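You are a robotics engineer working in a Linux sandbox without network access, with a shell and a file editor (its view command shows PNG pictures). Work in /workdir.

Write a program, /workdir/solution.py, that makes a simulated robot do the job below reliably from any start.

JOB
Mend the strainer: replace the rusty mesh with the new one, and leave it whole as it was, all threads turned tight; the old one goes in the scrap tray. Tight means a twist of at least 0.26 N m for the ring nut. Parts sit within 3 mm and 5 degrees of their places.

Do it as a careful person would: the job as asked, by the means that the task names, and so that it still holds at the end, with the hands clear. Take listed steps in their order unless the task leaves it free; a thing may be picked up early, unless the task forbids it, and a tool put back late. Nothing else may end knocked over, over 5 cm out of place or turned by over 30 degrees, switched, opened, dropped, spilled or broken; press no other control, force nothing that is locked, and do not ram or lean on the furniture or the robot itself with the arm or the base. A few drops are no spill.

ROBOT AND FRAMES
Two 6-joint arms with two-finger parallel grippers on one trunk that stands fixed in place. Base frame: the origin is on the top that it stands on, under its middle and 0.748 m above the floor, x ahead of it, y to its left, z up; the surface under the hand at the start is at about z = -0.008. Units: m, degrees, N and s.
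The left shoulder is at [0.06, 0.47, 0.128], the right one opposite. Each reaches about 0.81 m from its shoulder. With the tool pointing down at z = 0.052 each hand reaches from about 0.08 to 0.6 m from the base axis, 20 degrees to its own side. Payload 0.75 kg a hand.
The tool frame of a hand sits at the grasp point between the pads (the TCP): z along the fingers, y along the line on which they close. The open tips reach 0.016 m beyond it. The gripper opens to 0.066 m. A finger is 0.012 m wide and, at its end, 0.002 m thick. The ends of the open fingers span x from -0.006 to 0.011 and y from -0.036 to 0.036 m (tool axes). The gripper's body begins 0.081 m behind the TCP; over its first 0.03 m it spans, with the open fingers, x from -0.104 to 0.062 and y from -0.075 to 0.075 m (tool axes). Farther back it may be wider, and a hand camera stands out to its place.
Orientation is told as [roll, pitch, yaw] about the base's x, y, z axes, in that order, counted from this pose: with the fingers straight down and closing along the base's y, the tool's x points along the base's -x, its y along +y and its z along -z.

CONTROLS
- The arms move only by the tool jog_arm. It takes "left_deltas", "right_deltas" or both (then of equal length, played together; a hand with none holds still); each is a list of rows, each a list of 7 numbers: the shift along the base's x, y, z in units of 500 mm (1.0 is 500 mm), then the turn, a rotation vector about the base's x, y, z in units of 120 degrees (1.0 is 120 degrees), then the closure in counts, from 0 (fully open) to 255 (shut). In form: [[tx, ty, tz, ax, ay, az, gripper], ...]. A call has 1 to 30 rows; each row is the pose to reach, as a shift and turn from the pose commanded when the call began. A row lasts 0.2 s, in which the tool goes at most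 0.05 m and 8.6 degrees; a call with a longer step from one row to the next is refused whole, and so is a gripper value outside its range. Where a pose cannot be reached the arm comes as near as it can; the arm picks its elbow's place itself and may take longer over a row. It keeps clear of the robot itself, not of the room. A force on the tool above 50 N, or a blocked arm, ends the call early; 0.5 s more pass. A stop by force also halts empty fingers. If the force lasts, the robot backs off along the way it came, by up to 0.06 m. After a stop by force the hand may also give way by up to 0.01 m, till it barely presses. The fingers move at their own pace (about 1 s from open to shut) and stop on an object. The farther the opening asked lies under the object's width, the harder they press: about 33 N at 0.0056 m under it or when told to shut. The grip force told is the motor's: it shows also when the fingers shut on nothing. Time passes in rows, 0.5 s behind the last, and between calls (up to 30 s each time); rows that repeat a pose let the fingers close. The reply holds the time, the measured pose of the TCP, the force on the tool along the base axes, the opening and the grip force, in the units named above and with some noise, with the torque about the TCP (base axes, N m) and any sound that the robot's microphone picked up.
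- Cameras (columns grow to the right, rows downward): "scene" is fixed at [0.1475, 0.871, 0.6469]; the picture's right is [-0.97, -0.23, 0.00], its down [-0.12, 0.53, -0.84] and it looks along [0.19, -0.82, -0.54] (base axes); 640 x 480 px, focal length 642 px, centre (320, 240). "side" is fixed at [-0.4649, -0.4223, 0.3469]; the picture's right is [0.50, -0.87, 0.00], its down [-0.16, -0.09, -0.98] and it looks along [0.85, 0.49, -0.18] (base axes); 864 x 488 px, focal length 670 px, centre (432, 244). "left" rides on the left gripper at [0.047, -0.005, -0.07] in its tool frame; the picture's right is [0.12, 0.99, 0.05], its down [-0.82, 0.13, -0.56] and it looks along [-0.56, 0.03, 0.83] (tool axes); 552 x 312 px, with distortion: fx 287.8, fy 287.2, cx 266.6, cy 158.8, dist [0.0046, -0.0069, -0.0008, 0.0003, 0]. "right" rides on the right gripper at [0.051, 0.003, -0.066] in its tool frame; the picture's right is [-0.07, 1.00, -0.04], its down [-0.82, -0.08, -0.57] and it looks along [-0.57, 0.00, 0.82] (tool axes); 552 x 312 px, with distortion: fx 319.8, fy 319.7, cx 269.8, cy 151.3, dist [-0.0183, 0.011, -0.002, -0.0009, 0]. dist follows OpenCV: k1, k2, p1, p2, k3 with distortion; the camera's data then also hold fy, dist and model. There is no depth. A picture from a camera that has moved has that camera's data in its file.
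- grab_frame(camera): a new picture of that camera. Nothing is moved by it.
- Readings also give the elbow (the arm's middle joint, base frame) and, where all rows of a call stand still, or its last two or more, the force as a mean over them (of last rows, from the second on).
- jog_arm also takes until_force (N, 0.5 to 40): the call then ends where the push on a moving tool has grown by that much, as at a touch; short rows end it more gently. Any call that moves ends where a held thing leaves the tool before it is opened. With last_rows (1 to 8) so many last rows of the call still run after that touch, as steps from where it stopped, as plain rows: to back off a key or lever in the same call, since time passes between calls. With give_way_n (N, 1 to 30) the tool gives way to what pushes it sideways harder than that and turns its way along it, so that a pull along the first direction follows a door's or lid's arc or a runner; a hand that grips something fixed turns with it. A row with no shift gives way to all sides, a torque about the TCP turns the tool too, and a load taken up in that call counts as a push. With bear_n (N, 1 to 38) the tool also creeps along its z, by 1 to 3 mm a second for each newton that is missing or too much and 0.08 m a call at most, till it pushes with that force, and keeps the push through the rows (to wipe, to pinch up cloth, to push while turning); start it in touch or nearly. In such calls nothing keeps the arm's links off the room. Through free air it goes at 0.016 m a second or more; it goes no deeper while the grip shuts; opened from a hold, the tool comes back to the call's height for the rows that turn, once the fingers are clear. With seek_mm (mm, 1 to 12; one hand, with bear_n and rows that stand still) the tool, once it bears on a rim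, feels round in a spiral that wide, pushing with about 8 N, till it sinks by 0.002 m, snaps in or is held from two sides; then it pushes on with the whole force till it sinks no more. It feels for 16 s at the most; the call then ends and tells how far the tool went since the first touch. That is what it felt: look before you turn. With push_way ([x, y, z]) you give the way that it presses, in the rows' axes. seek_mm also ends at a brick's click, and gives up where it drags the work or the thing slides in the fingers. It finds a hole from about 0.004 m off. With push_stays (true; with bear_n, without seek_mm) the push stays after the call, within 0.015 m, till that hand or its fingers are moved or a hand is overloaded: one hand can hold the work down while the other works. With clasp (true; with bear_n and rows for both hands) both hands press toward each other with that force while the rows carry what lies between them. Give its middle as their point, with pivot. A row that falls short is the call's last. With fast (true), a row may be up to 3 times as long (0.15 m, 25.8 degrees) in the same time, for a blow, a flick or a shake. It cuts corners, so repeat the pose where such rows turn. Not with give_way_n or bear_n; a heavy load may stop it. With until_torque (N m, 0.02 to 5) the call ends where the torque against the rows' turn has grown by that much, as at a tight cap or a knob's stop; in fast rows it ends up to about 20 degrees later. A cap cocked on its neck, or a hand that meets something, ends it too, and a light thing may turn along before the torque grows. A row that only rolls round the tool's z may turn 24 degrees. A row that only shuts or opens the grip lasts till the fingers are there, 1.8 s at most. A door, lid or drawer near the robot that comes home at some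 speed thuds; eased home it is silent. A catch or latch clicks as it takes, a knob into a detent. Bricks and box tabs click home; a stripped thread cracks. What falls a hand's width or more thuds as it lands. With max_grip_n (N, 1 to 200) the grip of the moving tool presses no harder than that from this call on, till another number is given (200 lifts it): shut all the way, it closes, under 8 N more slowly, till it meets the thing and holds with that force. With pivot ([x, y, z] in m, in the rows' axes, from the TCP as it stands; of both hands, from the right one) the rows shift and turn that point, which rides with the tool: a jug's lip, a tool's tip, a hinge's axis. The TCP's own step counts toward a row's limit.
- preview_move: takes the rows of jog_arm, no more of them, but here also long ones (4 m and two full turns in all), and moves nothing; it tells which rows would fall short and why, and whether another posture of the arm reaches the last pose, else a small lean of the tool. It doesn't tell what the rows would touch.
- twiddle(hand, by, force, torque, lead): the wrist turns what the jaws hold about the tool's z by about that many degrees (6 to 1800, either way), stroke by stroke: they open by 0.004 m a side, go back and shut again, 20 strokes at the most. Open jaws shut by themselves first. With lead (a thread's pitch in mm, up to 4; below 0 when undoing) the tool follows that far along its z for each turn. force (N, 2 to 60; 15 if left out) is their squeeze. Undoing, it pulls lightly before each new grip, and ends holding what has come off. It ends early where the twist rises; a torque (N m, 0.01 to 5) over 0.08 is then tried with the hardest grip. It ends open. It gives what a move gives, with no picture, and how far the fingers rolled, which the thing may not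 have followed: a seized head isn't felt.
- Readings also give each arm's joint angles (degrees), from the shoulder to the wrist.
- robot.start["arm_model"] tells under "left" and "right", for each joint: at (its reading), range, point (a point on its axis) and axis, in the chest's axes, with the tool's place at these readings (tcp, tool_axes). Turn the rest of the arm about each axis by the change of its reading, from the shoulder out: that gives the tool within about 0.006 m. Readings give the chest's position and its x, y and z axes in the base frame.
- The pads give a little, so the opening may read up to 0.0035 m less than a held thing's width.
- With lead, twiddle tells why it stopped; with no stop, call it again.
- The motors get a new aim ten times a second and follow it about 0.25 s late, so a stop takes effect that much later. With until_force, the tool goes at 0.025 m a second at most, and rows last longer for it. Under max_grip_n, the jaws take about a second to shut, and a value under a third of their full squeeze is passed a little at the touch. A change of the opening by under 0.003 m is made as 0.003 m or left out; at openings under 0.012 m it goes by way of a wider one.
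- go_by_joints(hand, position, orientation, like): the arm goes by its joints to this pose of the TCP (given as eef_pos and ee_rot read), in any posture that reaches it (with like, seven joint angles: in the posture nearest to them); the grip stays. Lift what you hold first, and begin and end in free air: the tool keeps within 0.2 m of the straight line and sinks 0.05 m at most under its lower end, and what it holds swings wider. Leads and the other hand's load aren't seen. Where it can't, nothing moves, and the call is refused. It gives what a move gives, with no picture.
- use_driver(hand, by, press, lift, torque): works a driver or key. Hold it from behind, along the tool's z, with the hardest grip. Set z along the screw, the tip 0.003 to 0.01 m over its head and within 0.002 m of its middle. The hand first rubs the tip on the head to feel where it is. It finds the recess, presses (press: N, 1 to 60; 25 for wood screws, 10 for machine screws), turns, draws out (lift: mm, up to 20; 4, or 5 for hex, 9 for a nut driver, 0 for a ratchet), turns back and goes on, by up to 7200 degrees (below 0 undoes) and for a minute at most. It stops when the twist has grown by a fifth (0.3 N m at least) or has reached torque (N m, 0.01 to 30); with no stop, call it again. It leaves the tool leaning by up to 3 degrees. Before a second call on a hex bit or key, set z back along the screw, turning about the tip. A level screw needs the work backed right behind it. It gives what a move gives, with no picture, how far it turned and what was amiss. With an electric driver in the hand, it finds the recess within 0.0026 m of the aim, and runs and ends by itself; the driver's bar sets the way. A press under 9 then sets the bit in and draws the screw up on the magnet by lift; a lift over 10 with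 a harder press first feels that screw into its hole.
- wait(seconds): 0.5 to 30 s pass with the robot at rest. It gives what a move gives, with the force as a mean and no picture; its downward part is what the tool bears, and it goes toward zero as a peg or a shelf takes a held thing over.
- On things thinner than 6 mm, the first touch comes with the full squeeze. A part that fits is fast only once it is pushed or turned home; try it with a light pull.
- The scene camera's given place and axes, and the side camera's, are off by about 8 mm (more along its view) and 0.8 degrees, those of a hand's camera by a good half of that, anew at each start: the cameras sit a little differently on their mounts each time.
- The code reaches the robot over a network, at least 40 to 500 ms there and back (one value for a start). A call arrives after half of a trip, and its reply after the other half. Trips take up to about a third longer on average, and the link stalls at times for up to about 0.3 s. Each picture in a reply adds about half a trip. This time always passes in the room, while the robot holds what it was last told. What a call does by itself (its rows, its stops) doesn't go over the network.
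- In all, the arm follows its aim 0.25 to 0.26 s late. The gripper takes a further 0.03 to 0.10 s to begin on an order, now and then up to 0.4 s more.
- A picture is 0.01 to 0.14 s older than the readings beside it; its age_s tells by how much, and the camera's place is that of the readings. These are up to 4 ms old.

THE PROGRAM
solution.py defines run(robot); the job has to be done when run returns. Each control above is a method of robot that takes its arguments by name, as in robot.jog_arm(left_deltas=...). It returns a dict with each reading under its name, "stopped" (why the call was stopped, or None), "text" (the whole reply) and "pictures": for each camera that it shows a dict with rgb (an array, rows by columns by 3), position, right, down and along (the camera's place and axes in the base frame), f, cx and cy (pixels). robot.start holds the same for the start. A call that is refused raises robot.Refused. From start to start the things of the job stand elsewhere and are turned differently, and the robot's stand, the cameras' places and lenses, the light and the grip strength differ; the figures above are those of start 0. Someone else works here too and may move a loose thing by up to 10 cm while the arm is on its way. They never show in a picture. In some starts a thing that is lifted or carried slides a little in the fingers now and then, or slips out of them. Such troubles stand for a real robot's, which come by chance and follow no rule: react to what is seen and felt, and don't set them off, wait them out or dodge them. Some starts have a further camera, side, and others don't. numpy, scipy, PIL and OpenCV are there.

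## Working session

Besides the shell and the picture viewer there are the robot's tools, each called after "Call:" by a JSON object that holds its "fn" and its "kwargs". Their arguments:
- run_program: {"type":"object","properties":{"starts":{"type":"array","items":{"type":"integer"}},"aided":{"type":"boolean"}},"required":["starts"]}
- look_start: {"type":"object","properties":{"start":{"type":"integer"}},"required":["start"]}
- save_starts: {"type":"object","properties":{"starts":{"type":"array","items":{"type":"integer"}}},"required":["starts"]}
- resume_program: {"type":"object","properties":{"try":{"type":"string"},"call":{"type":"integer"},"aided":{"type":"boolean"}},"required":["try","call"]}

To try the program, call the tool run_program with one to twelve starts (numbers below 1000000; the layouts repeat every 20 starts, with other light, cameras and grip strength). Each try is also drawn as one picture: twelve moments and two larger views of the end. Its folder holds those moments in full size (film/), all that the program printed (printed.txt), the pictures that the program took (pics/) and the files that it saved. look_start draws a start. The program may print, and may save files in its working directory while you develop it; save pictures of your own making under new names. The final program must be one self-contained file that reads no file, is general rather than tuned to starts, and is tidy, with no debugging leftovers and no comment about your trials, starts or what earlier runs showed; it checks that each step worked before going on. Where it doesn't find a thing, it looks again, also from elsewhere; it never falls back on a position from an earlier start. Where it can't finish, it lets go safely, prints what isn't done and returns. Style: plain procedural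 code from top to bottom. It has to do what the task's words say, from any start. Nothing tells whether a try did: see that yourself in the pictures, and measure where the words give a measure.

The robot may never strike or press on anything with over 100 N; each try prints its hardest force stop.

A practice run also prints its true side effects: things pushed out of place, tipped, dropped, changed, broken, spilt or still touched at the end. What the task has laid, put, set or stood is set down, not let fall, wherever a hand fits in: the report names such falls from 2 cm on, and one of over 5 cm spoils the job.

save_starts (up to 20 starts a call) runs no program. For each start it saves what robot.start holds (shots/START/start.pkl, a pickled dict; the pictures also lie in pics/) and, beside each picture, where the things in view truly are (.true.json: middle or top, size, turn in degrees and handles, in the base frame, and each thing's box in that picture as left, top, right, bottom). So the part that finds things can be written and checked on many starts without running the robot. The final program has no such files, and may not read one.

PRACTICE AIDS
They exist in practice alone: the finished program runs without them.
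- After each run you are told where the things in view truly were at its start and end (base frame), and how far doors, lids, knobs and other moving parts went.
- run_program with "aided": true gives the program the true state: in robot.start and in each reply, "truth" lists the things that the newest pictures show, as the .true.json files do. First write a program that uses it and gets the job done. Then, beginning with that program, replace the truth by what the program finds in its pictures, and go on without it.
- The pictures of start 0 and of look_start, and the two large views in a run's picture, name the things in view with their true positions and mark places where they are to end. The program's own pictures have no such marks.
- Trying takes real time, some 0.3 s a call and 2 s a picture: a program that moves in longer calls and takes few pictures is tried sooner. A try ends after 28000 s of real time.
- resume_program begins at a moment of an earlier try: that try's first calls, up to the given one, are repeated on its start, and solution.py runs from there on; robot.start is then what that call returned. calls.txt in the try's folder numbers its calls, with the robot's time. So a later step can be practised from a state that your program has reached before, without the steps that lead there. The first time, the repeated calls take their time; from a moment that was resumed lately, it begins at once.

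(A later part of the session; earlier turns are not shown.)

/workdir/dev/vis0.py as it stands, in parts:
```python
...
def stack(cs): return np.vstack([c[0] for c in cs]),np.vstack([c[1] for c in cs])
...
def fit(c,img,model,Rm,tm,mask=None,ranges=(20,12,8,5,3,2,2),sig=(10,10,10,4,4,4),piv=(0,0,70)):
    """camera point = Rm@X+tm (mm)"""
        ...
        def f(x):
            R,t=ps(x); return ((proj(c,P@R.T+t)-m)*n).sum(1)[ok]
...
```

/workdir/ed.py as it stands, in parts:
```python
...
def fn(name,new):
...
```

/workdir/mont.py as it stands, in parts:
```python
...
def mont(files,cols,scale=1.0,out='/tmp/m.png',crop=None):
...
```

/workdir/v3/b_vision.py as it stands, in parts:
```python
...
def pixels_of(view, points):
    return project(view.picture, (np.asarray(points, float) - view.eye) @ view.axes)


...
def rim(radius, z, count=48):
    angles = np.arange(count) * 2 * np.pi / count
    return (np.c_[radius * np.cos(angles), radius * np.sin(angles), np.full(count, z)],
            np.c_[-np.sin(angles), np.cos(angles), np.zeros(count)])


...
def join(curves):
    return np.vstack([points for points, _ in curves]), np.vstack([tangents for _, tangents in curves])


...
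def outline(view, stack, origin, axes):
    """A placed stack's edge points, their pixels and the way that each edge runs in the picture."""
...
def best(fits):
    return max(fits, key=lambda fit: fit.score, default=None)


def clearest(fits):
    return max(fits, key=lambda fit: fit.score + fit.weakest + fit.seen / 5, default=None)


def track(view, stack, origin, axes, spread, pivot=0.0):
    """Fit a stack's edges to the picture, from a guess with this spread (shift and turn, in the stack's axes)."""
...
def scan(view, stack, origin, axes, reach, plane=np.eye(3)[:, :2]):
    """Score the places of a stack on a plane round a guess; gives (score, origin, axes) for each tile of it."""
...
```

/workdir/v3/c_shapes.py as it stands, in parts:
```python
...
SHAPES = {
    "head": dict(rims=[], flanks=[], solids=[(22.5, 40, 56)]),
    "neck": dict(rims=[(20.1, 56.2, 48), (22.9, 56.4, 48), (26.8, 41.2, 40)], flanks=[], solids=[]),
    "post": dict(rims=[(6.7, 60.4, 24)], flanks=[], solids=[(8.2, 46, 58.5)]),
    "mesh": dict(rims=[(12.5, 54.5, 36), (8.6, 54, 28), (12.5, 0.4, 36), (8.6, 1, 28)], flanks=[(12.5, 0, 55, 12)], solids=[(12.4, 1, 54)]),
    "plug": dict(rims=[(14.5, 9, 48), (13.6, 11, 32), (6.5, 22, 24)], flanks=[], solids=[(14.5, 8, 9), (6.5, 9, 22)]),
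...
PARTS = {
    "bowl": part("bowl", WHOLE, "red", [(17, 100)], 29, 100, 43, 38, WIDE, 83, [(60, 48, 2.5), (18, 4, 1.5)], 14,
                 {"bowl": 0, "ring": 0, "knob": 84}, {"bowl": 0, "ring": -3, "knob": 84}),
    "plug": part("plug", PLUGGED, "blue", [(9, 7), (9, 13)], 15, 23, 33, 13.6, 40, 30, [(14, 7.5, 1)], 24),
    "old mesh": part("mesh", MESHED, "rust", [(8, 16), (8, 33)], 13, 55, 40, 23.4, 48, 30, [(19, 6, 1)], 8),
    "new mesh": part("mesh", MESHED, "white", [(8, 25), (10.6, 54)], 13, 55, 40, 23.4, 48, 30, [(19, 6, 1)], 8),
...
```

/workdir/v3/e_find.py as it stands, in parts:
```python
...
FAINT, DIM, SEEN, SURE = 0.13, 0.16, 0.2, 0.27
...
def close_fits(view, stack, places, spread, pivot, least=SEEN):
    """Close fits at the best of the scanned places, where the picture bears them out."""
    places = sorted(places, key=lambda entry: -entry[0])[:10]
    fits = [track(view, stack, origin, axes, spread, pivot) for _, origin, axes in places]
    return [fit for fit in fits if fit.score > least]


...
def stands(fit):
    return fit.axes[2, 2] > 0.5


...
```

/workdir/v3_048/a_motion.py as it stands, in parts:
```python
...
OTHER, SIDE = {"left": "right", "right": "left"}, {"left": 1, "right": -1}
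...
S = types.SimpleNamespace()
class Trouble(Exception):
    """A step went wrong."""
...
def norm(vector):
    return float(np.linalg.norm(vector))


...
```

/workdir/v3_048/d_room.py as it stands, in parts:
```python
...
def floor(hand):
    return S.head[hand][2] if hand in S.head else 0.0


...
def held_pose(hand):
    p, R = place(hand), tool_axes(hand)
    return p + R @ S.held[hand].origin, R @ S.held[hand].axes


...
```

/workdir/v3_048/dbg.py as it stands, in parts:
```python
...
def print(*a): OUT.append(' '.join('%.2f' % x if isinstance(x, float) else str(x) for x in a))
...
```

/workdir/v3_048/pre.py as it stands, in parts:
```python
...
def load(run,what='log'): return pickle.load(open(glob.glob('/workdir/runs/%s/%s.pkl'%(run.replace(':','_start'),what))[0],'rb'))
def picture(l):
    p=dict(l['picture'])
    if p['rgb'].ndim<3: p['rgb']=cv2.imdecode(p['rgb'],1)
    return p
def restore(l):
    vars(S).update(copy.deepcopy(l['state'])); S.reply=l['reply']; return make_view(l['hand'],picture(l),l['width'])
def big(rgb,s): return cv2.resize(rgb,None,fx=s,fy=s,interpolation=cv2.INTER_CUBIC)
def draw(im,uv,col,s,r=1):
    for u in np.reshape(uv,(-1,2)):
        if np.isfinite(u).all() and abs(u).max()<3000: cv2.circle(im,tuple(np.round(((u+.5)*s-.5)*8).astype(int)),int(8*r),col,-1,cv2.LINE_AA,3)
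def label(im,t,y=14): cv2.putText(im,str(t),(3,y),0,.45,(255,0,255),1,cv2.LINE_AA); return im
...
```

View /tmp/m.png

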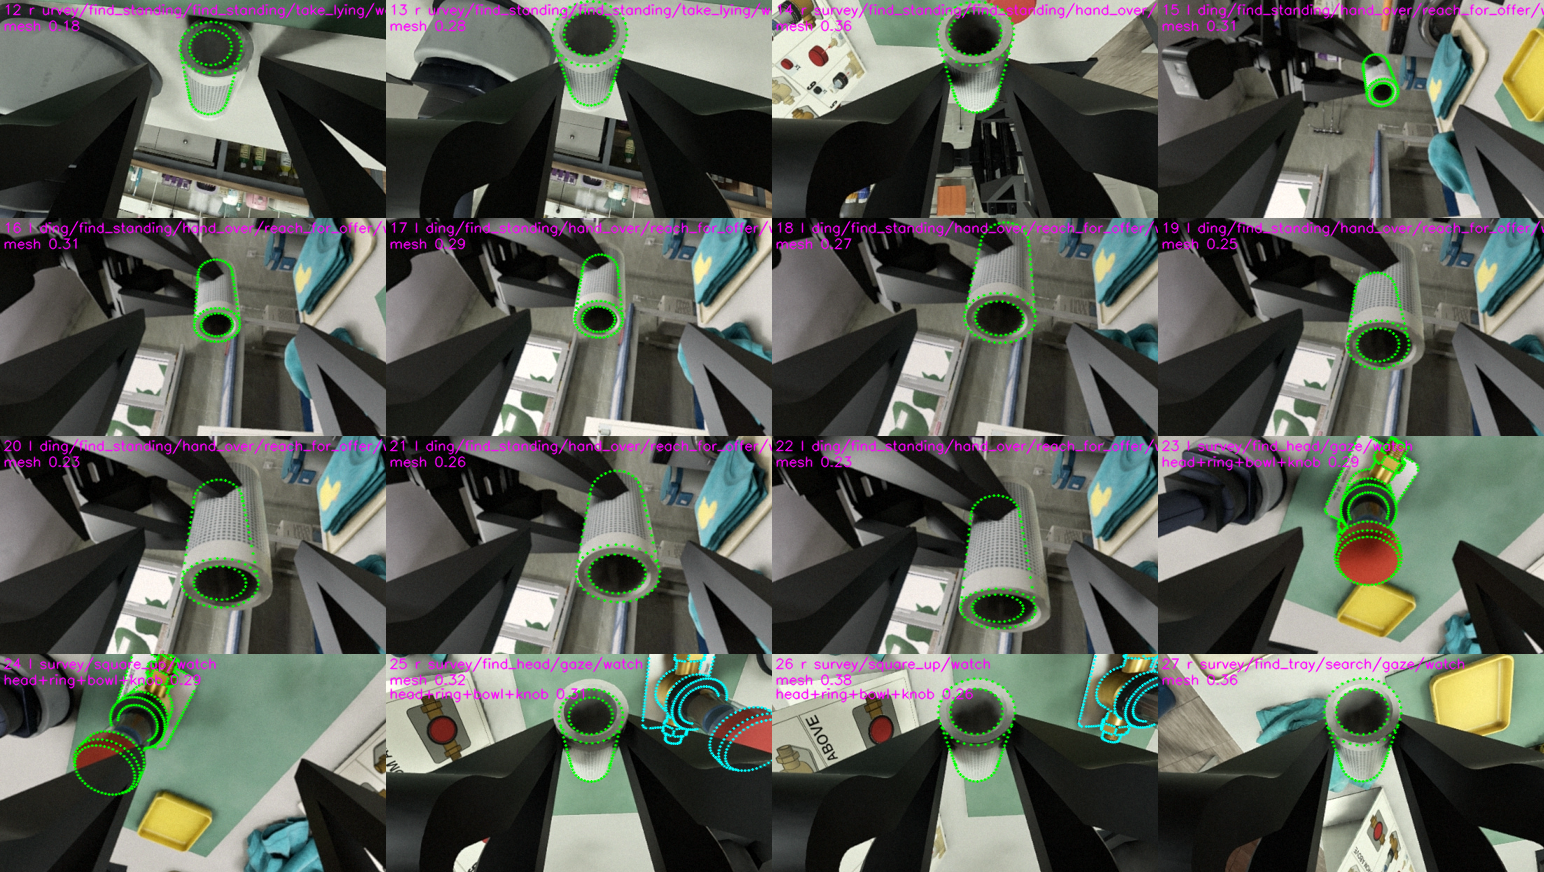

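```bash
cd /workdir && python3 - <<'E'
exec(open('/workdir/v3/pre.py').read())
L=load('049:312'); ims=[]
for i in (7,8,9,10,11,12):
    v=restore(L[i]); im=big(v.picture['rgb'],1.3); z=floor('right')-6
    for r,h,c in ((52,0,(255,0,0)),(60,0,(0,255,0)),(60,15,(0,255,255)),(70,0,(255,255,0))): draw(im,pixels_of(v,rim(r,z+h,120)[0]),c,1.3)
    ims.append(label(im,i))
mont(ims,2)
for d in sorted(glob.glob('/workdir/runs/04[3-9]*')):
    if int(d.split('start')[1])%20 in (9,12):
        M=pickle.load(open(d+'/moves.pkl','rb')); a=[m for m in M if 'take_lying/settle' in m['by']]; b=[m for m in M if 'reach_for' in m['by']]
        if a: print(d[14:],'%.0f'%max(norm(m['F']) for m in a),a[-1]['p'],'offer %.0f'%max([norm(m['F']) for m in b]+[0]))
E
```

```text
045_start212 3 [ 39.3 -96.   34.4] offer 5
046_start209 3 [  59.2 -112.5   21.2] offer 4
046_start229 2 [  63.8 -107.1   22.4] offer 4
046_start232 3 [ 32.5 -95.9  32.9] offer 5
046_start249 3 [  62.5 -115.2   21.1] offer 5
046_start252 2 [ 38.  -96.4  33.9] offer 4
046_start269 3 [  65.8 -113.3   19.4] offer 5
048_start289 4 [  65.3 -115.6   20.2] offer 5
049_start312 34 [ 27.6 -91.3  30.6] offer 18
```

View /tmp/m.png

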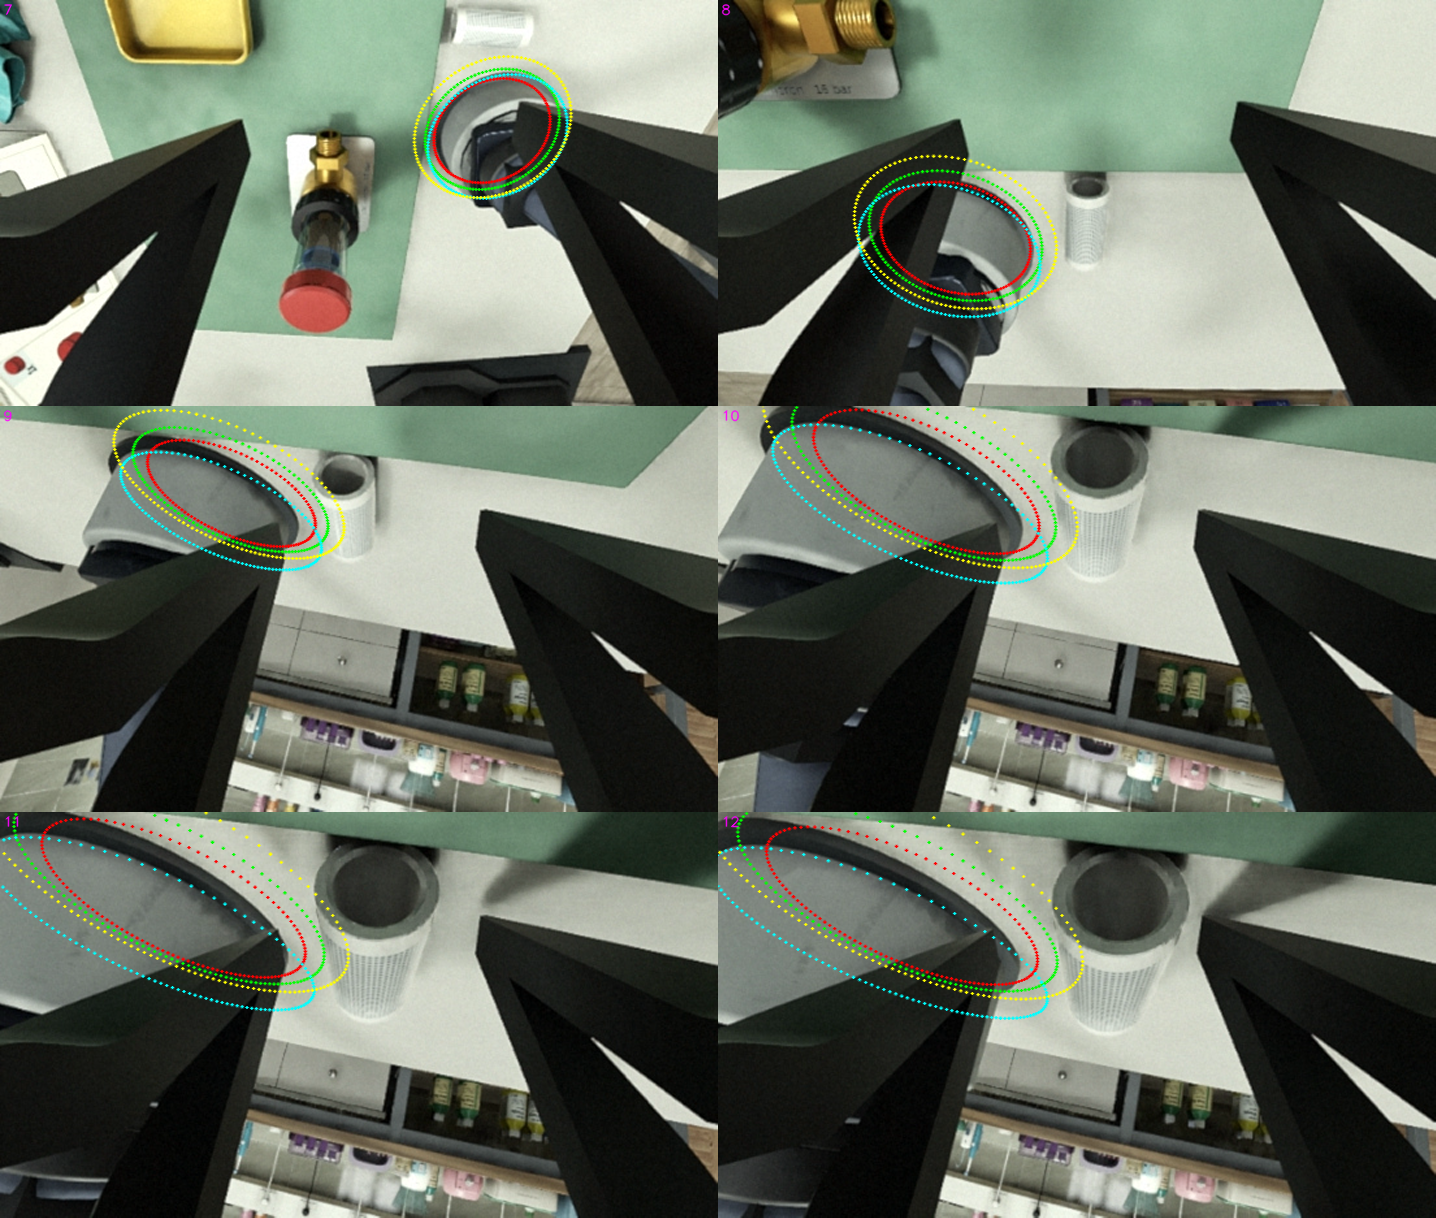

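```bash
cd /workdir && cat > c12.py <<'E'
exec(open('/workdir/v3/pre.py').read())
def heavy(v,fit,lying):
    st={'mesh':0}; F=[]
    mid=fit.origin+27*fit.axes[:,2]; ray=(mid-v.eye)/norm(mid-v.eye)
    for d in np.arange(-18,19,3):
        F.append(track(v,st,fit.origin+d*ray,fit.axes,(2,2,2,3,3,.01),27))
    F=sorted(F,key=lambda f:-f.score)[:4]
    return best(F+[track(v,st,f.origin,f.axes,(1,1,1,2,2,.01),27) for f in F])
ims=[]; out=[]
for d in sorted(glob.glob('/workdir/runs/04[3-9]*')):
    if int(d.split('start')[1])%20 in (9,12):
        L=pickle.load(open(d+'/log.pkl','rb')); o=[]
        for i,l in enumerate(L[:30]):
            if l['state']['held'][l['hand']] or not('take_lying' in l['tag'] or 'reach_for' in l['tag']): continue
            v=restore(l); f=types.SimpleNamespace(**max(l['fits'],key=lambda f:f['score'])); g=heavy(v,f,True)
            o.append('%s%.2f>%.2f(%.0f)'%(l['hand'][0],f.score,g.score,norm(g.origin+27*g.axes[:,2]-v.eye)-norm(f.origin+27*f.axes[:,2]-v.eye))); out.append((d,i,g))
            if '312' in d:
                im=big(v.picture['rgb'],1.6); draw(im,outline(v,{'mesh':0},g.origin,g.axes)[1],(0,255,0),1.6,.8); ims.append(im[:,300:640].copy())
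        print(d[-3:],*o)
mont(ims,4); pickle.dump(out,open('/tmp/heavy.pkl','wb'))
E
python3 c12.py
```

```text
209
212 r0.29>0.29(-1) r0.28>0.28(-0) r0.26>0.27(1) r0.26>0.26(0) l0.31>0.32(-22) l0.32>0.33(4) l0.36>0.36(0) l0.37>0.37(0) l0.36>0.37(0) l0.37>0.38(0) l0.35>0.34(0)
209 r0.28>0.28(-1) r0.29>0.29(-1) r0.30>0.30(-0) r0.31>0.32(2) l0.33>0.33(0) l0.33>0.33(-0) l0.32>0.33(4) l0.32>0.33(-1) l0.30>0.30(-0) l0.30>0.30(-0)
229 r0.26>0.26(1) r0.29>0.29(-0) r0.29>0.30(-1) r0.30>0.30(0) l0.32>0.32(-0) l0.31>0.32(3) l0.32>0.33(-8) l0.34>0.33(-3) l0.31>0.31(8) l0.32>0.33(1) l0.30>0.30(-0)
232 r0.32>0.33(-1) r0.33>0.34(1) r0.36>0.37(1) r0.35>0.35(0) l0.34>0.35(5) l0.30>0.31(0) l0.31>0.31(0) l0.29>0.29(5) l0.27>0.27(-0) l0.29>0.29(0)
249 r0.28>0.28(3) r0.29>0.28(-1) r0.28>0.29(-0) r0.26>0.26(-0) l0.34>0.35(6) l0.32>0.34(5) l0.32>0.32(-1) l0.30>0.30(5) l0.28>0.28(2) l0.30>0.32(5)
252 r0.25>0.25(0) r0.29>0.29(-0) r0.26>0.26(-1) r0.25>0.26(-0) l0.33>0.34(15) l0.33>0.32(-0) l0.33>0.34(6) l0.32>0.32(0) l0.31>0.33(7) l0.29>0.30(6) l0.30>0.32(7)
269 r0.23>0.26(-6) r0.26>0.26(-5) r0.24>0.26(2) r0.29>0.29(-0) l0.37>0.37(7) l0.34>0.34(0) l0.35>0.35(2) l0.34>0.34(-1) l0.37>0.36(0) l0.33>0.35(-6) l0.37>0.37(-0) l0.35>0.37(2)
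289 r0.31>0.32(-1) r0.32>0.32(-1) r0.31>0.31(-1) r0.32>0.32(0) l0.34>0.34(-0) l0.32>0.35(13) l0.32>0.32(2) l0.33>0.34(2) l0.32>0.32(1) l0.31>0.32(0) l0.30>0.31(0)
312 r0.24>0.28(-18) r0.18>0.25(-16) r0.20>0.29(-14) r0.18>0.26(-13) l0.31>0.32(13) l0.31>0.32(3) l0.29>0.32(-11) l0.27>0.28(7) l0.25>0.25(2) l0.23>0.30(-14) l0.26>0.27(2) l0.23>0.31(-14)
```

View /tmp/m.png

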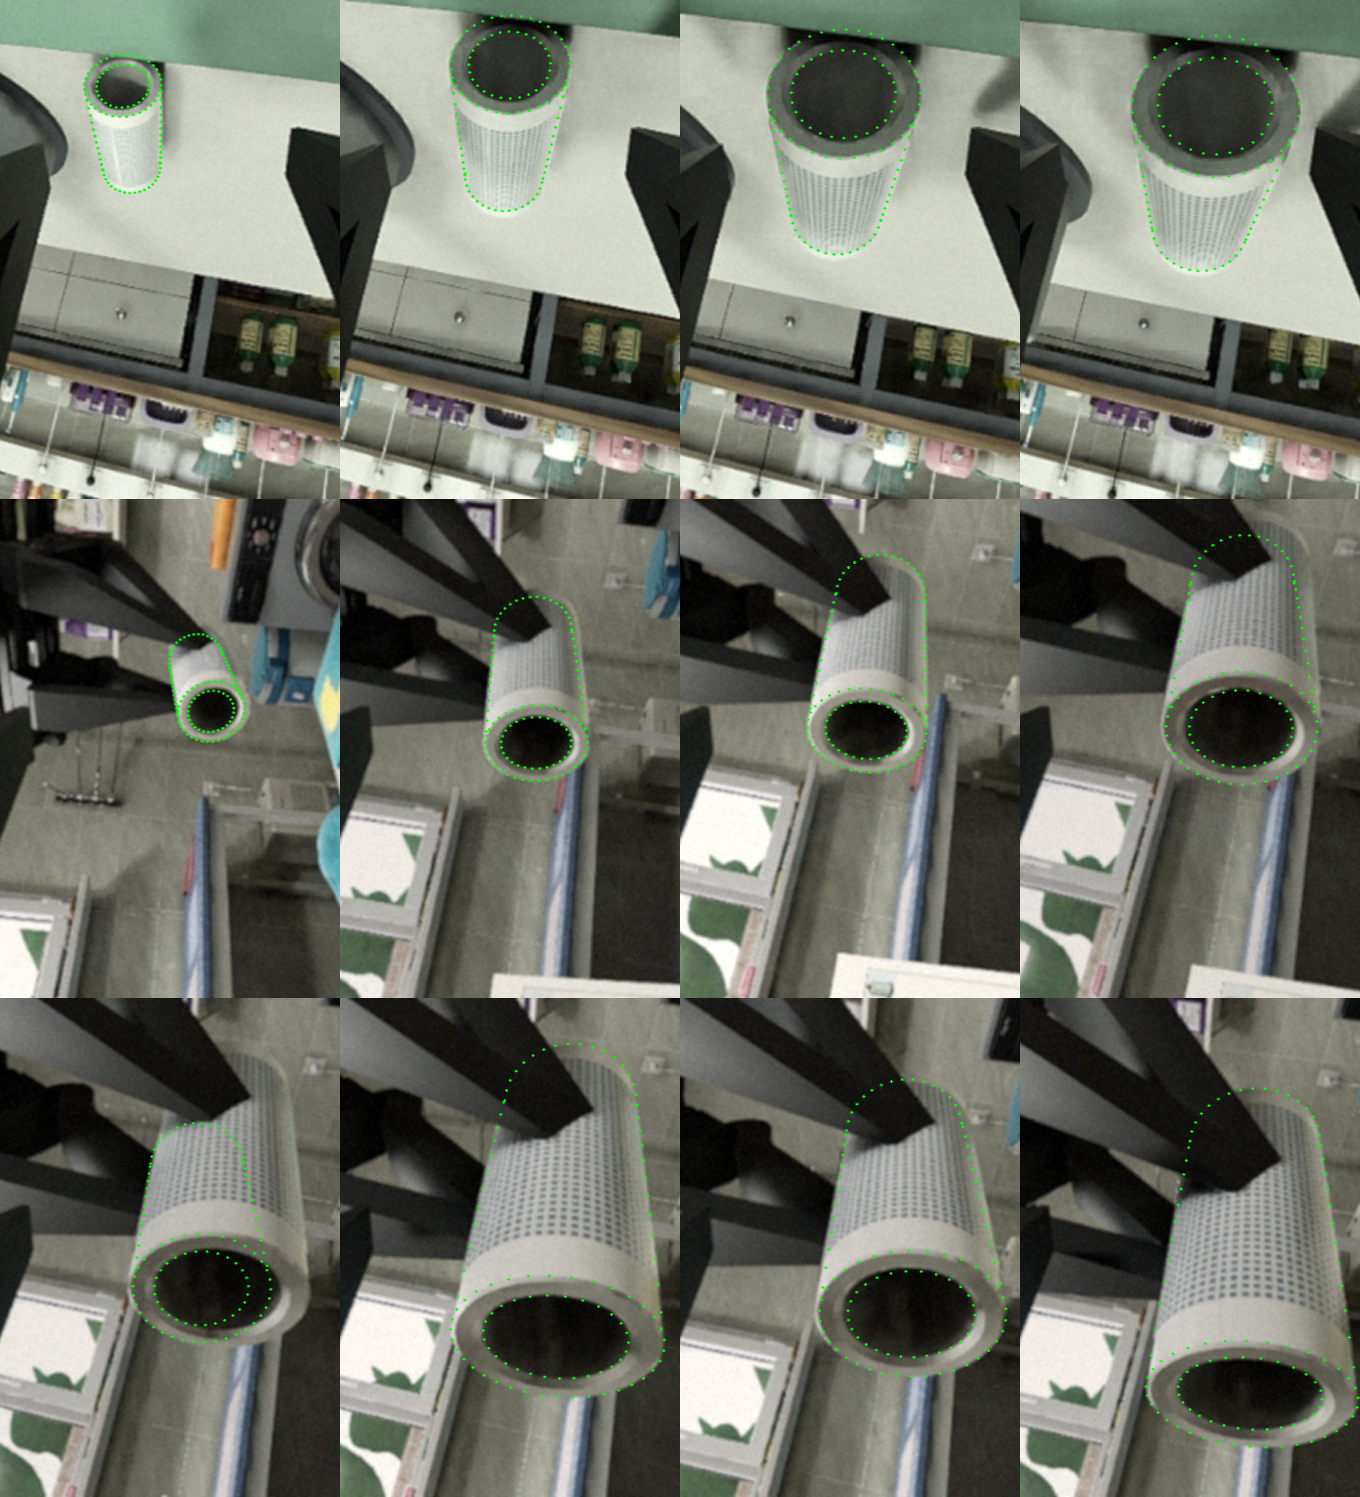

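```bash
cd /workdir && python3 - <<'E'
from ed import *
fn('follow','''
def sharpen(view, stack, fit, tilts, pivot):
    """A mesh in the open shows its distance and tilt badly: try it nearer and farther, with each of these axes."""
    for reach in (15, 5):
        centre = fit.origin + pivot * fit.axes[:, 2]
        centres = centre + np.outer(np.linspace(-reach, reach, 7), centre - view.eye) / norm(centre - view.eye)
        fit = best(track(view, stack, p - pivot * axes[:, 2], axes, (2, 2, 2, 3, 3, 0.01), pivot) for p in centres for axes in tilts)
        tilts = [fit.axes]
    return fit


def follow(view, name, fit, reach):
    """Refresh the pose of a loose part, which has to be within this reach of where it was."""
    kind = PARTS[name]
    spread, least = ((2, 2, 0.5 if name == "plug" else 2.5, 0.5, 0.5, 0.01), SEEN) if stands(fit) else ((2.5, 2, 2, 3, 0.5, 0.01), FAINT)
    places = scan(view, kind.stack, fit.origin, fit.axes, 20) + [(1, fit.origin, fit.axes)]
    fits = close_fits(view, kind.stack, places, spread, kind.height / 2, least)
    found = max(fits, key=lambda other: other.score - norm(other.origin - fit.origin) / 300, default=None)
    if found and not stands(fit):
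        found = sharpen(view, kind.stack, found, [found.axes], kind.height / 2)
    if not found or found.score < DIM or norm((found.origin - fit.origin)[:2]) > reach:
        raise Trouble("the %s is not where it was" % name)
    return found
''')
fn('detect_offer','''
def detect_offer(view, stack, origin, tilts, reach):
    """The mesh that the other hand holds out, within this reach of a guess and near one of these axes."""
    axes = tilts[0]
    places = [entry for z in np.linspace(-0.5, 0.5, 5) * reach for entry in scan(view, stack, origin + z * axes[:, 2], axes, reach, axes[:, :2])]
    fit = clearest(close_fits(view, stack, places + [(1, origin, axes)], (4, 4, 6, 3, 3, 0.01), 0, DIM))
    fit = fit and sharpen(view, stack, fit, [fit.axes, *tilts], 0)
    if not fit or fit.score < SEEN:
        raise Trouble("the %s hand does not see the mesh" % view.hand)
    return fit
''')
E
cat > c13.py <<'E'
exec(open('/workdir/v3/pre.py').read())
import time
for d in sorted(glob.glob('/workdir/runs/04[5-9]*'))[int(sys.argv[1])::2]:
        L=pickle.load(open(d+'/log.pkl','rb')); o=[]; cur=None
        for i,l in enumerate(L):
            if l['state']['held'][l['hand']] or not('take_lying' in l['tag'] or 'reach_for' in l['tag']): cur=None; continue
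            v=restore(l); f=types.SimpleNamespace(**max(l['fits'],key=lambda f:f['score']))
            if 'plug' in f.stack and d[14:17]!='049': continue
            t=time.time()
            try:
              if 'take_lying' in l['tag']:
                cur=cur or f; g=follow(v,'new mesh',cur,100)
              else:
                if not cur:
                    org,ax=held_pose(OTHER[v.hand]); cur=types.SimpleNamespace(origin=org+S.held[OTHER[v.hand]].stack['mesh']*ax[:,2],axes=ax); k=0; o.append('|'+'P'*('plug' in f.stack))
                g=detect_offer(v,f.stack,cur.origin,[cur.axes,ax],[55,30,30,8][min(k,3)]); k+=1
            except Trouble: o.append('X'); continue
            o.append('%d>%d(%.0f,%.0f)'%(f.score*100,g.score*100,norm(g.origin-cur.origin),norm(g.axes[:,2]-cur.axes[:,2])*57)); cur=g
        if o: print(d[-3:],*o[:26],'%.1fs'%(time.time()-t))
E
export OMP_NUM_THREADS=1 OPENBLAS_NUM_THREADS=1; time (python3 c13.py 0 >/tmp/a0 & python3 c13.py 1 > /tmp/a1; wait); cat /tmp/a0 /tmp/a1
```

```text
209 27>26(3,2) 29>29(4,3) 29>29(0,0) 30>32(1,2) | 33>33(7,2) 33>33(2,1) 32>32(1,0) 32>32(1,0) 29>29(0,0) 30>30(1,0) 0.6s
232 31>32(0,2) 33>34(5,0) 36>36(2,1) 34>34(1,1) | 33>34(10,6) 30>30(10,4) 30>30(1,1) 28>29(3,5) 27>27(14,4) 29>29(17,2) 0.6s
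252 24>24(1,1) 28>28(2,1) 25>25(1,0) 25>25(1,0) | 33>33(11,4) 32>32(13,4) 33>34(7,5) 31>31(6,5) 31>32(5,5) 28>30(0,1) 30>32(0,0) 0.6s
234 31>37(3,5) 32>36(1,0) 34>37(1,0) 34>36(0,0) | 34>35(12,4) 36>35(3,1) 37>36(4,4) 34>34(2,2) 34>34(2,2) 33>33(1,2) 0.6s
226 |P 29>30(22,4) 29>29(2,2) 30>31(2,1) 32>32(2,0) 32>32(2,1) 33>33(0,0) 0.8s
234 |P 30>32(27,5) 33>33(13,1) 34>33(3,2) 34>34(1,0) 33>33(1,0) 34>34(0,0) 37>36(1,1) 41>41(3,1) 15>17(5,4) X 12>16(13,8) X 0.1s
301 |P 33>33(35,3) 32>31(3,2) 35>35(2,1) 33>33(2,0) 32>32(1,0) 34>34(0,0) 0.7s
305 |P 27>28(20,6) 28>30(3,2) 31>31(2,0) 32>32(1,0) 31>32(3,1) 32>32(1,0) 0.7s
311 |P 30>31(17,2) 31>32(3,1) 30>30(2,0) 34>33(2,1) 34>33(2,1) 34>34(0,0) 0.7s
313 |P 29>29(36,4) 30>30(6,2) 31>31(3,1) 32>32(4,1) 34>34(1,1) 31>32(3,1) 0.7s
212 28>29(1,0) 28>28(3,1) 25>25(1,0) 26>26(1,0) | 31>31(27,1) 32>32(30,5) 36>36(3,6) 36>37(1,0) 36>36(0,0) 37>37(1,1) 34>34(0,0) 0.8s
229 25>26(2,1) 28>28(1,1) 29>29(0,1) 29>30(1,2) | 32>32(6,2) 31>31(9,4) 32>32(12,6) 33>33(1,0) 30>32(4,6) 32>31(5,7) 30>30(1,0) 0.6s
249 27>28(3,1) 28>27(2,0) 28>28(0,0) 25>25(0,0) | 33>35(10,5) 32>33(6,1) 31>32(1,4) 29>29(4,7) 27>28(4,6) 30>31(1,1) 0.6s
269 23>25(7,1) 25>26(1,3) 24>25(1,1) 28>28(1,2) | 36>37(15,7) 34>34(4,1) 34>36(12,8) 34>34(4,2) 36>36(3,6) 33>33(4,6) 36>35(2,2) 34>35(1,1) 0.6s
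289 31>31(1,0) 31>32(1,0) 30>32(0,0) 31>31(1,1) | 34>34(10,9) 31>34(15,2) 31>31(3,1) 33>34(4,1) 32>32(1,1) 31>32(2,0) 30>30(2,1) 0.8s
230 |P 30>31(13,7) 30>31(5,1) 33>34(2,0) 33>33(2,1) 33>33(1,0) 36>35(1,1) 42>43(1,1) 42>42(2,1) 38>38(2,1) 38>38(2,0) | 31>32(21,5) 32>33(9,5) 35>34(1,6) 34>34(1,1) 32>33(5,1) 33>33(6,3) 0.6s
238 |P 32>32(27,5) 31>32(4,1) 31>32(4,2) 35>34(1,0) 34>33(1,1) 34>33(1,0) 0.7s
303 |P 30>30(29,2) 30>32(3,1) 34>34(2,0) 35>35(1,0) 36>35(0,0) 35>35(1,0) 0.7s
307 |P 30>31(30,5) 30>30(11,1) 34>32(2,0) 33>33(3,1) 35>35(1,0) 34>34(1,1) 0.7s
312 23>27(19,1) 18>25(3,2) 20>29(1,0) 18>26(0,0) | 31>32(10,4) 31>31(5,2) 28>31(5,2) 27>27(1,0) 24>29(1,1) 22>30(0,0) 26>25(0,0) 23>31(7,0) 0.6s
317 |P 28>29(6,3) 31>32(7,2) 32>32(7,2) 34>34(3,3) 32>32(2,0) 32>32(0,0) 33>33(1,0) 40>41(3,2) 43>44(4,1) 44>44(1,0) 44>45(1,0) 40>40(0,1) 43>43(2,1) 43>43(0,0) 43>44(0,0) 42>42(2,1) 43>44(2,0) 45>45(2,0) 43>44(2,0) 39>40(3,2) 40>41(5,1) 41>41(6,1) 41>41(1,0) 0.3s
real	1m21.913s
user	2m20.262s
sys	0m1.249s
```

```bash
cd /workdir && cat > c14.py <<'E'
exec(open('/workdir/v3/pre.py').read())
ims=[]
for d in sorted(glob.glob('/workdir/runs/04[5-9]*')):
    if d[-3:] in sys.argv[1].split(',') or sys.argv[1]=='all':
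        L=pickle.load(open(d+'/log.pkl','rb')); o=[]; cur=None; row=[]
        for i,l in enumerate(L):
            if l['state']['held'][l['hand']] or 'reach_for' not in l['tag']: cur=None; continue
            v=restore(l); f=types.SimpleNamespace(**max(l['fits'],key=lambda f:f['score']))
            if 'plug' in f.stack: continue
            if not cur:
                org,ax=held_pose(OTHER[v.hand]); cur=types.SimpleNamespace(origin=org+S.held[OTHER[v.hand]].stack['mesh']*ax[:,2],axes=ax); k=0
            st={'mesh end':0} if 'mesh end' in SHAPES else f.stack
            try: g=detect_offer(v,st,cur.origin,[cur.axes,ax],[55,30,30,8][min(k,3)]); k+=1
            except Trouble: o.append('X'); continue
            o.append('%d(%.0f,%.0f)'%(g.score*100,norm(g.origin-cur.origin),norm(g.axes[:,2]-cur.axes[:,2])*57)); cur=g
            im=big(v.picture['rgb'],1.6); draw(im,outline(v,st,g.origin,g.axes)[1],(0,255,0),1.6,.8); row.append(im[:,310:630].copy())
        if o: print(d[-3:],*o); ims+=row[-5:]
mont(ims[:15],5)
E
python3 c14.py 232,269,249
```

```text
232 34(10,6) 30(10,4) 30(1,1) 29(3,5) 27(14,4) 29(17,2)
249 35(10,5) 33(6,1) 32(1,4) 29(4,7) 28(4,6) 31(1,1)
269 37(15,7) 34(4,1) 36(12,8) 34(4,2) 36(3,6) 33(4,6) 35(2,2) 35(1,1)
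```

View /tmp/m.png

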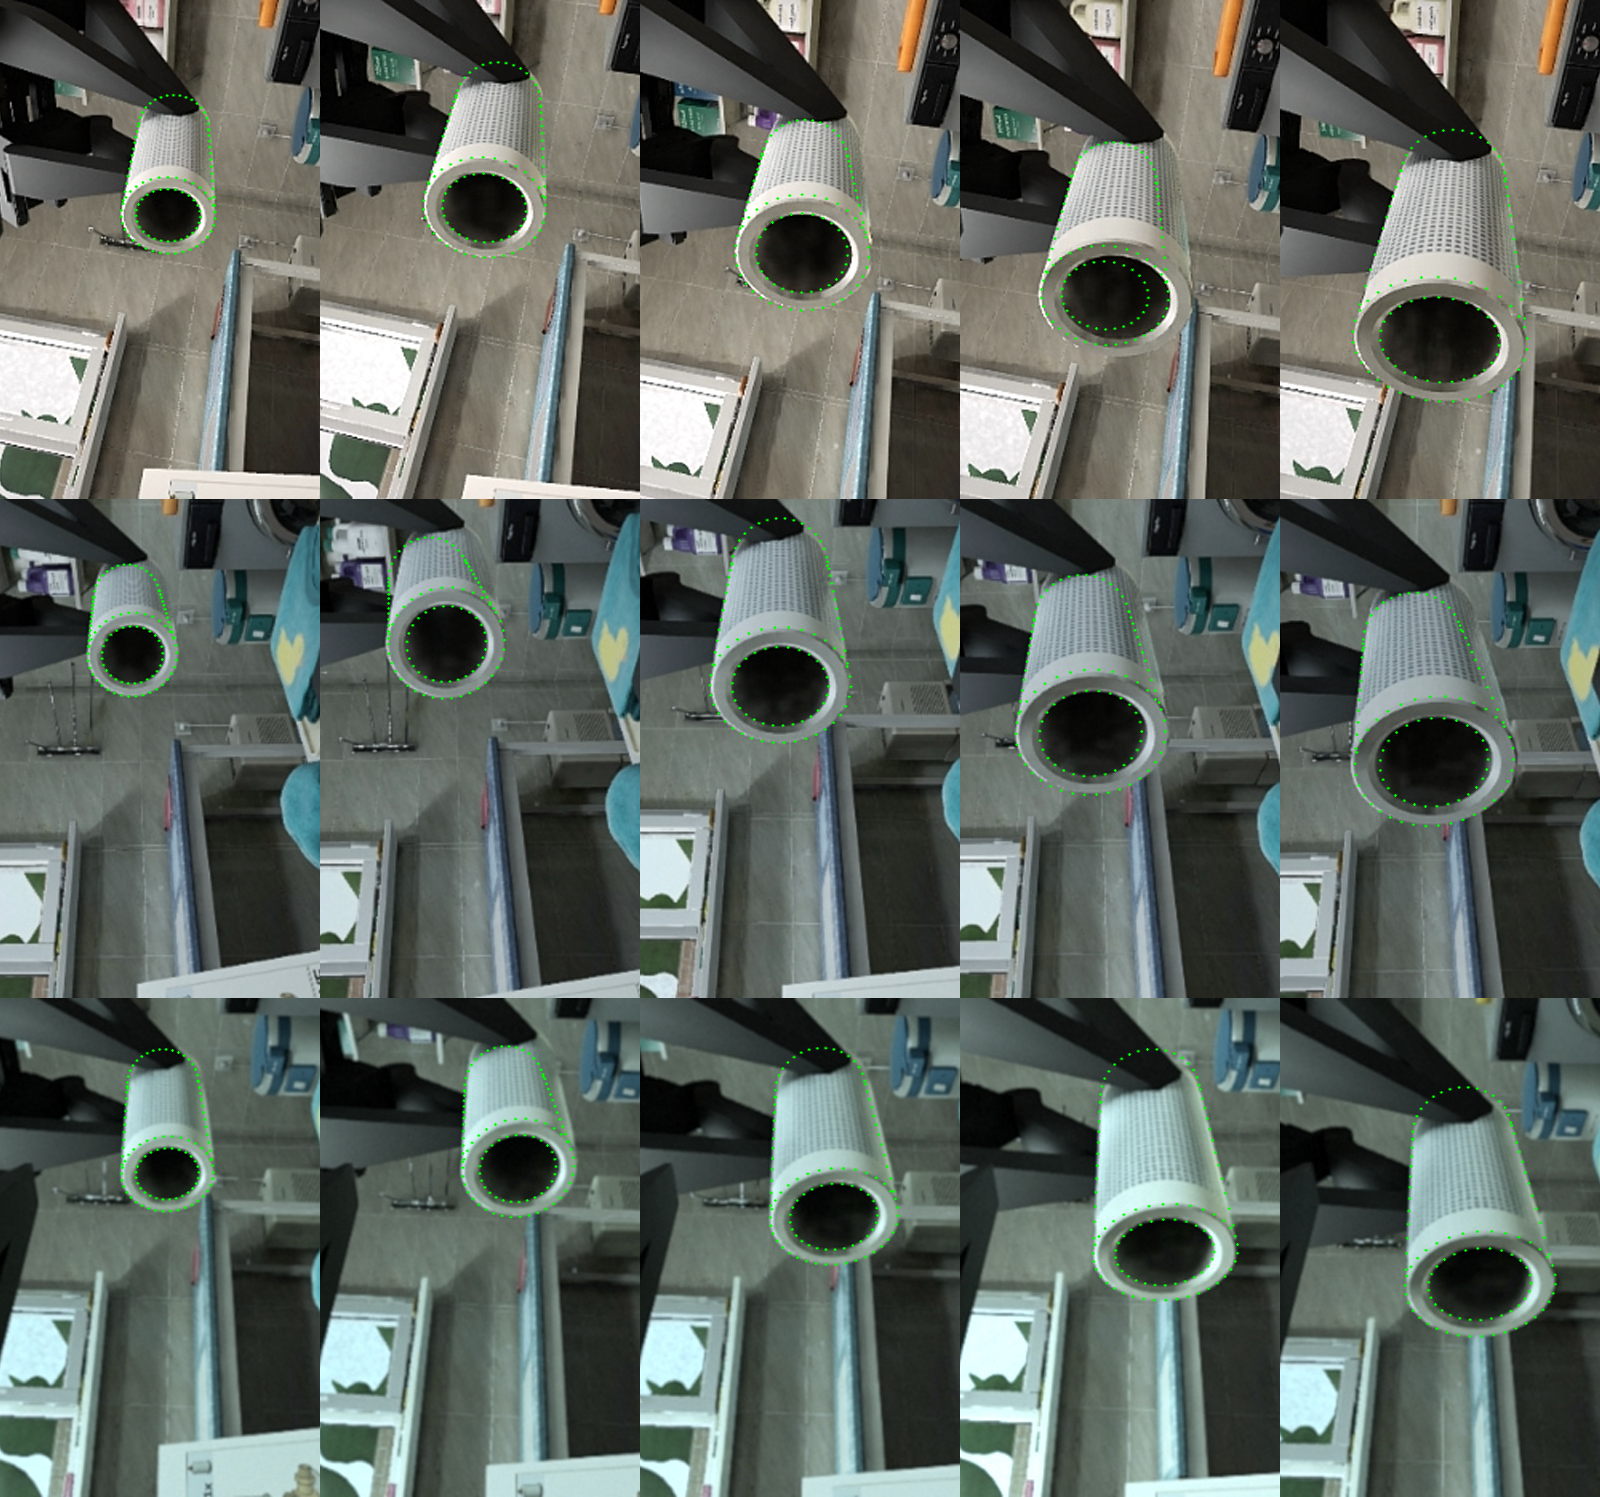

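```bash
cd /workdir && cat > c15.py <<'E'
exec(open('/workdir/v3/pre.py').read())
np.set_printoptions(precision=1)
if not os.path.exists('/tmp/offers.pkl'):
  Q=[]
  for d in sorted(glob.glob('/workdir/runs/04[5-9]*')):
    L=pickle.load(open(d+'/log.pkl','rb')); cur=None
    for i,l in enumerate(L):
        if l['state']['held'][l['hand']] or 'reach_for' not in l['tag']: cur=None; continue
        v=restore(l); v.colours=None; plug='plug' in S.held[OTHER[v.hand]].stack
        if plug and d[14:17]!='049': continue
        if not cur:
            org,ax=held_pose(OTHER[v.hand]); cur=[d[-3:]+'P'*plug,org+S.held[OTHER[v.hand]].stack['mesh']*ax[:,2],ax,[]]; Q.append(cur)
        cur[3].append(v)
  pickle.dump(Q,open('/tmp/offers.pkl','wb'))
Q=pickle.load(open('/tmp/offers.pkl','rb'))
def det(view,stack,origin,tilts,reach,pull,rs):
    axes=tilts[0]
    places = [entry for z in np.linspace(-0.5, 0.5, 5) * reach for entry in scan(view, stack, origin + z * axes[:, 2], axes, reach, axes[:, :2])]
    fits=close_fits(view, stack, places + [(1, origin, axes)], (4, 4, 6, rs, rs, 0.01), 0, .1)
    key=lambda f:f.score-pull*(norm(f.origin-origin)/reach+norm(f.axes[:,2]-axes[:,2])*8)
    fit=max(fits,key=key); ray=(fit.origin-view.eye)/norm(fit.origin-view.eye)
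    fits+=[track(view,stack,fit.origin+s*ray,a,(1.5,1.5,2,rs,rs,.01)) for s in range(-15,16,5) for a in (fit.axes,axes)]
    return max(fits,key=key)
M={'full':SHAPES['mesh'],
 'end':dict(rims=[(12.5,.4,36),(8.6,1,28)],flanks=[(12.5,0,40,14)],solids=[(12.4,1,54)]),
 'band':dict(rims=[(12.5,.6,36),(8.6,1,28),(12.5,5,36)],flanks=[(12.5,0,40,14)],solids=[(12.4,1,54)]),
 'cham':dict(rims=[(12.5,.6,36),(8.5,1.2,28),(9.8,0,20),(12.5,5,36)],flanks=[(12.5,0,40,14)],solids=[(12.4,1.2,54)]),
 'end2':dict(rims=[(12.5,.8,36),(8.4,1.3,28)],flanks=[(12.5,0,45,20)],solids=[(12.4,1.3,54)]),
}
for m,pull,rs in eval(sys.argv[1]):
    SHAPES['x']=M[m]; J=[]; txt=[]
    for n,org,ax,V in Q:
        if ('P' in n)!=(len(sys.argv)>2 and 'P' in sys.argv[2]): continue
        o,a=org,ax; j=[]
        for k,v in enumerate(V):
            g=det(v,{'x':0},o,[a,ax],[55,30,30,8][min(k,3)],pull,rs); j.append((norm(g.origin-o),norm(g.axes[:,2]-a[:,2])*57,g.score*100)); o,a=g.origin,g.axes
        J+=j[2:]; txt.append(n+' '+' '.join('%.0f,%.0f,%.0f'%x for x in j)+' end tilt %.0f'%(norm(a[:,2]-ax[:,2])*57))
    J=np.array(J); print(m,pull,rs,J.mean(0),J.max(0),J.min(0)[2].round(),flush=True)
    if len(sys.argv)>2: print('\n'.join(txt))
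E
export OMP_NUM_THREADS=1 OPENBLAS_NUM_THREADS=1; python3 c15.py "[]"; time (python3 c15.py "[(m,0,3) for m in M]" >/tmp/a0 & python3 c15.py "[(m,0.02,2) for m in M]" > /tmp/a1; wait); cat /tmp/a0 /tmp/a1
```

```text
full 0 3 [ 2.8  2.1 32.5] [10.7  6.9 37.7] 25.0
end 0 3 [ 1.7  1.4 37.1] [ 9.2  9.1 45. ] 31.0
band 0 3 [ 1.3  0.9 33.2] [ 6.2  3.2 40.6] 28.0
cham 0 3 [ 1.3  0.9 33.6] [ 5.9  3.7 39.6] 30.0
end2 0 3 [ 1.9  1.4 35.7] [10.2  8.9 43.9] 29.0
full 0.02 2 [ 2.   1.2 32.3] [ 8.1  5.9 37.7] 27.0
end 0.02 2 [ 1.2  0.8 37.1] [ 6.1  3.  45. ] 31.0
band 0.02 2 [ 1.   0.7 33.2] [ 6.2  2.4 40.7] 28.0
cham 0.02 2 [ 1.1  0.8 33.6] [ 5.9  2.8 39.6] 29.0
end2 0.02 2 [ 1.5  0.9 35.6] [ 7.  3. 44.] 29.0
real	2m41.575s
user	4m40.397s
sys	0m37.479s
```

```bash
cd /workdir && export OMP_NUM_THREADS=1 OPENBLAS_NUM_THREADS=1; time (python3 c15.py "[('band',0.02,2)]" v >/tmp/a0 & python3 c15.py "[('band',0.02,2)]" P > /tmp/a1; wait); cat /tmp/a0 /tmp/a1
```

```text
band 0.02 2 [ 1.   0.7 33.2] [ 6.2  2.4 40.7] 28.0
212 13,1,32 1,1,35 1,1,38 1,1,41 0,0,38 1,1,37 0,0,35 end tilt 0
209 7,3,35 2,1,35 1,1,34 1,0,33 1,0,30 1,0,30 end tilt 2
229 7,2,33 3,1,33 1,1,34 2,1,36 1,0,34 0,0,34 1,1,31 end tilt 2
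232 12,1,33 2,0,32 1,0,31 1,1,30 1,1,28 0,0,29 end tilt 1
249 7,2,36 2,1,34 1,1,32 1,1,31 1,0,30 1,0,32 end tilt 2
252 13,1,33 2,1,33 0,0,33 1,1,34 1,1,32 0,0,31 0,0,31 end tilt 0
269 5,3,36 2,1,36 2,1,37 1,1,35 1,1,36 1,0,35 2,2,37 1,1,37 end tilt 1
234 8,1,35 1,0,35 1,1,38 1,0,36 1,1,34 1,0,32 end tilt 2
289 6,2,33 3,1,34 2,1,31 2,1,34 1,1,32 0,0,30 0,1,33 end tilt 2
230 19,2,34 11,2,32 1,0,33 2,1,33 0,1,32 4,2,33 end tilt 2
312 13,3,33 3,2,32 0,1,32 2,1,31 0,0,31 0,0,33 1,0,30 6,2,32 end tilt 2
band 0.02 2 [ 1.8  1.2 31.2] [ 6.2  4.5 34.4] 28.0
226P 19,4,32 9,3,28 2,1,29 1,2,29 1,3,30 1,0,31 end tilt 2
230P 14,6,31 10,4,32 2,0,33 2,2,32 1,0,32 0,0,34 end tilt 6
234P 24,2,31 9,4,30 1,1,31 2,3,30 1,0,31 1,1,31 end tilt 5
238P 26,1,36 5,3,31 1,1,32 1,0,33 3,2,32 1,1,33 end tilt 4
301P 34,3,30 3,3,30 5,2,34 2,1,28 2,2,29 1,2,31 end tilt 6
303P 28,2,32 10,2,31 6,2,31 1,0,29 0,1,32 1,1,31 end tilt 4
305P 17,8,28 6,7,32 3,2,32 1,1,31 1,1,28 1,1,30 end tilt 7
307P 31,2,31 7,3,31 4,1,31 2,1,32 2,3,33 2,2,34 end tilt 3
311P 15,1,30 2,1,31 2,1,29 1,1,32 3,1,31 1,0,30 end tilt 2
313P 33,5,29 10,5,29 2,5,33 5,1,29 2,1,32 1,1,31 end tilt 7
317P 6,3,33 3,1,32 4,1,34 2,1,33 1,1,31 1,1,31 0,1,31 end tilt 4
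real	0m34.423s
user	0m54.642s
sys	0m10.015s
```

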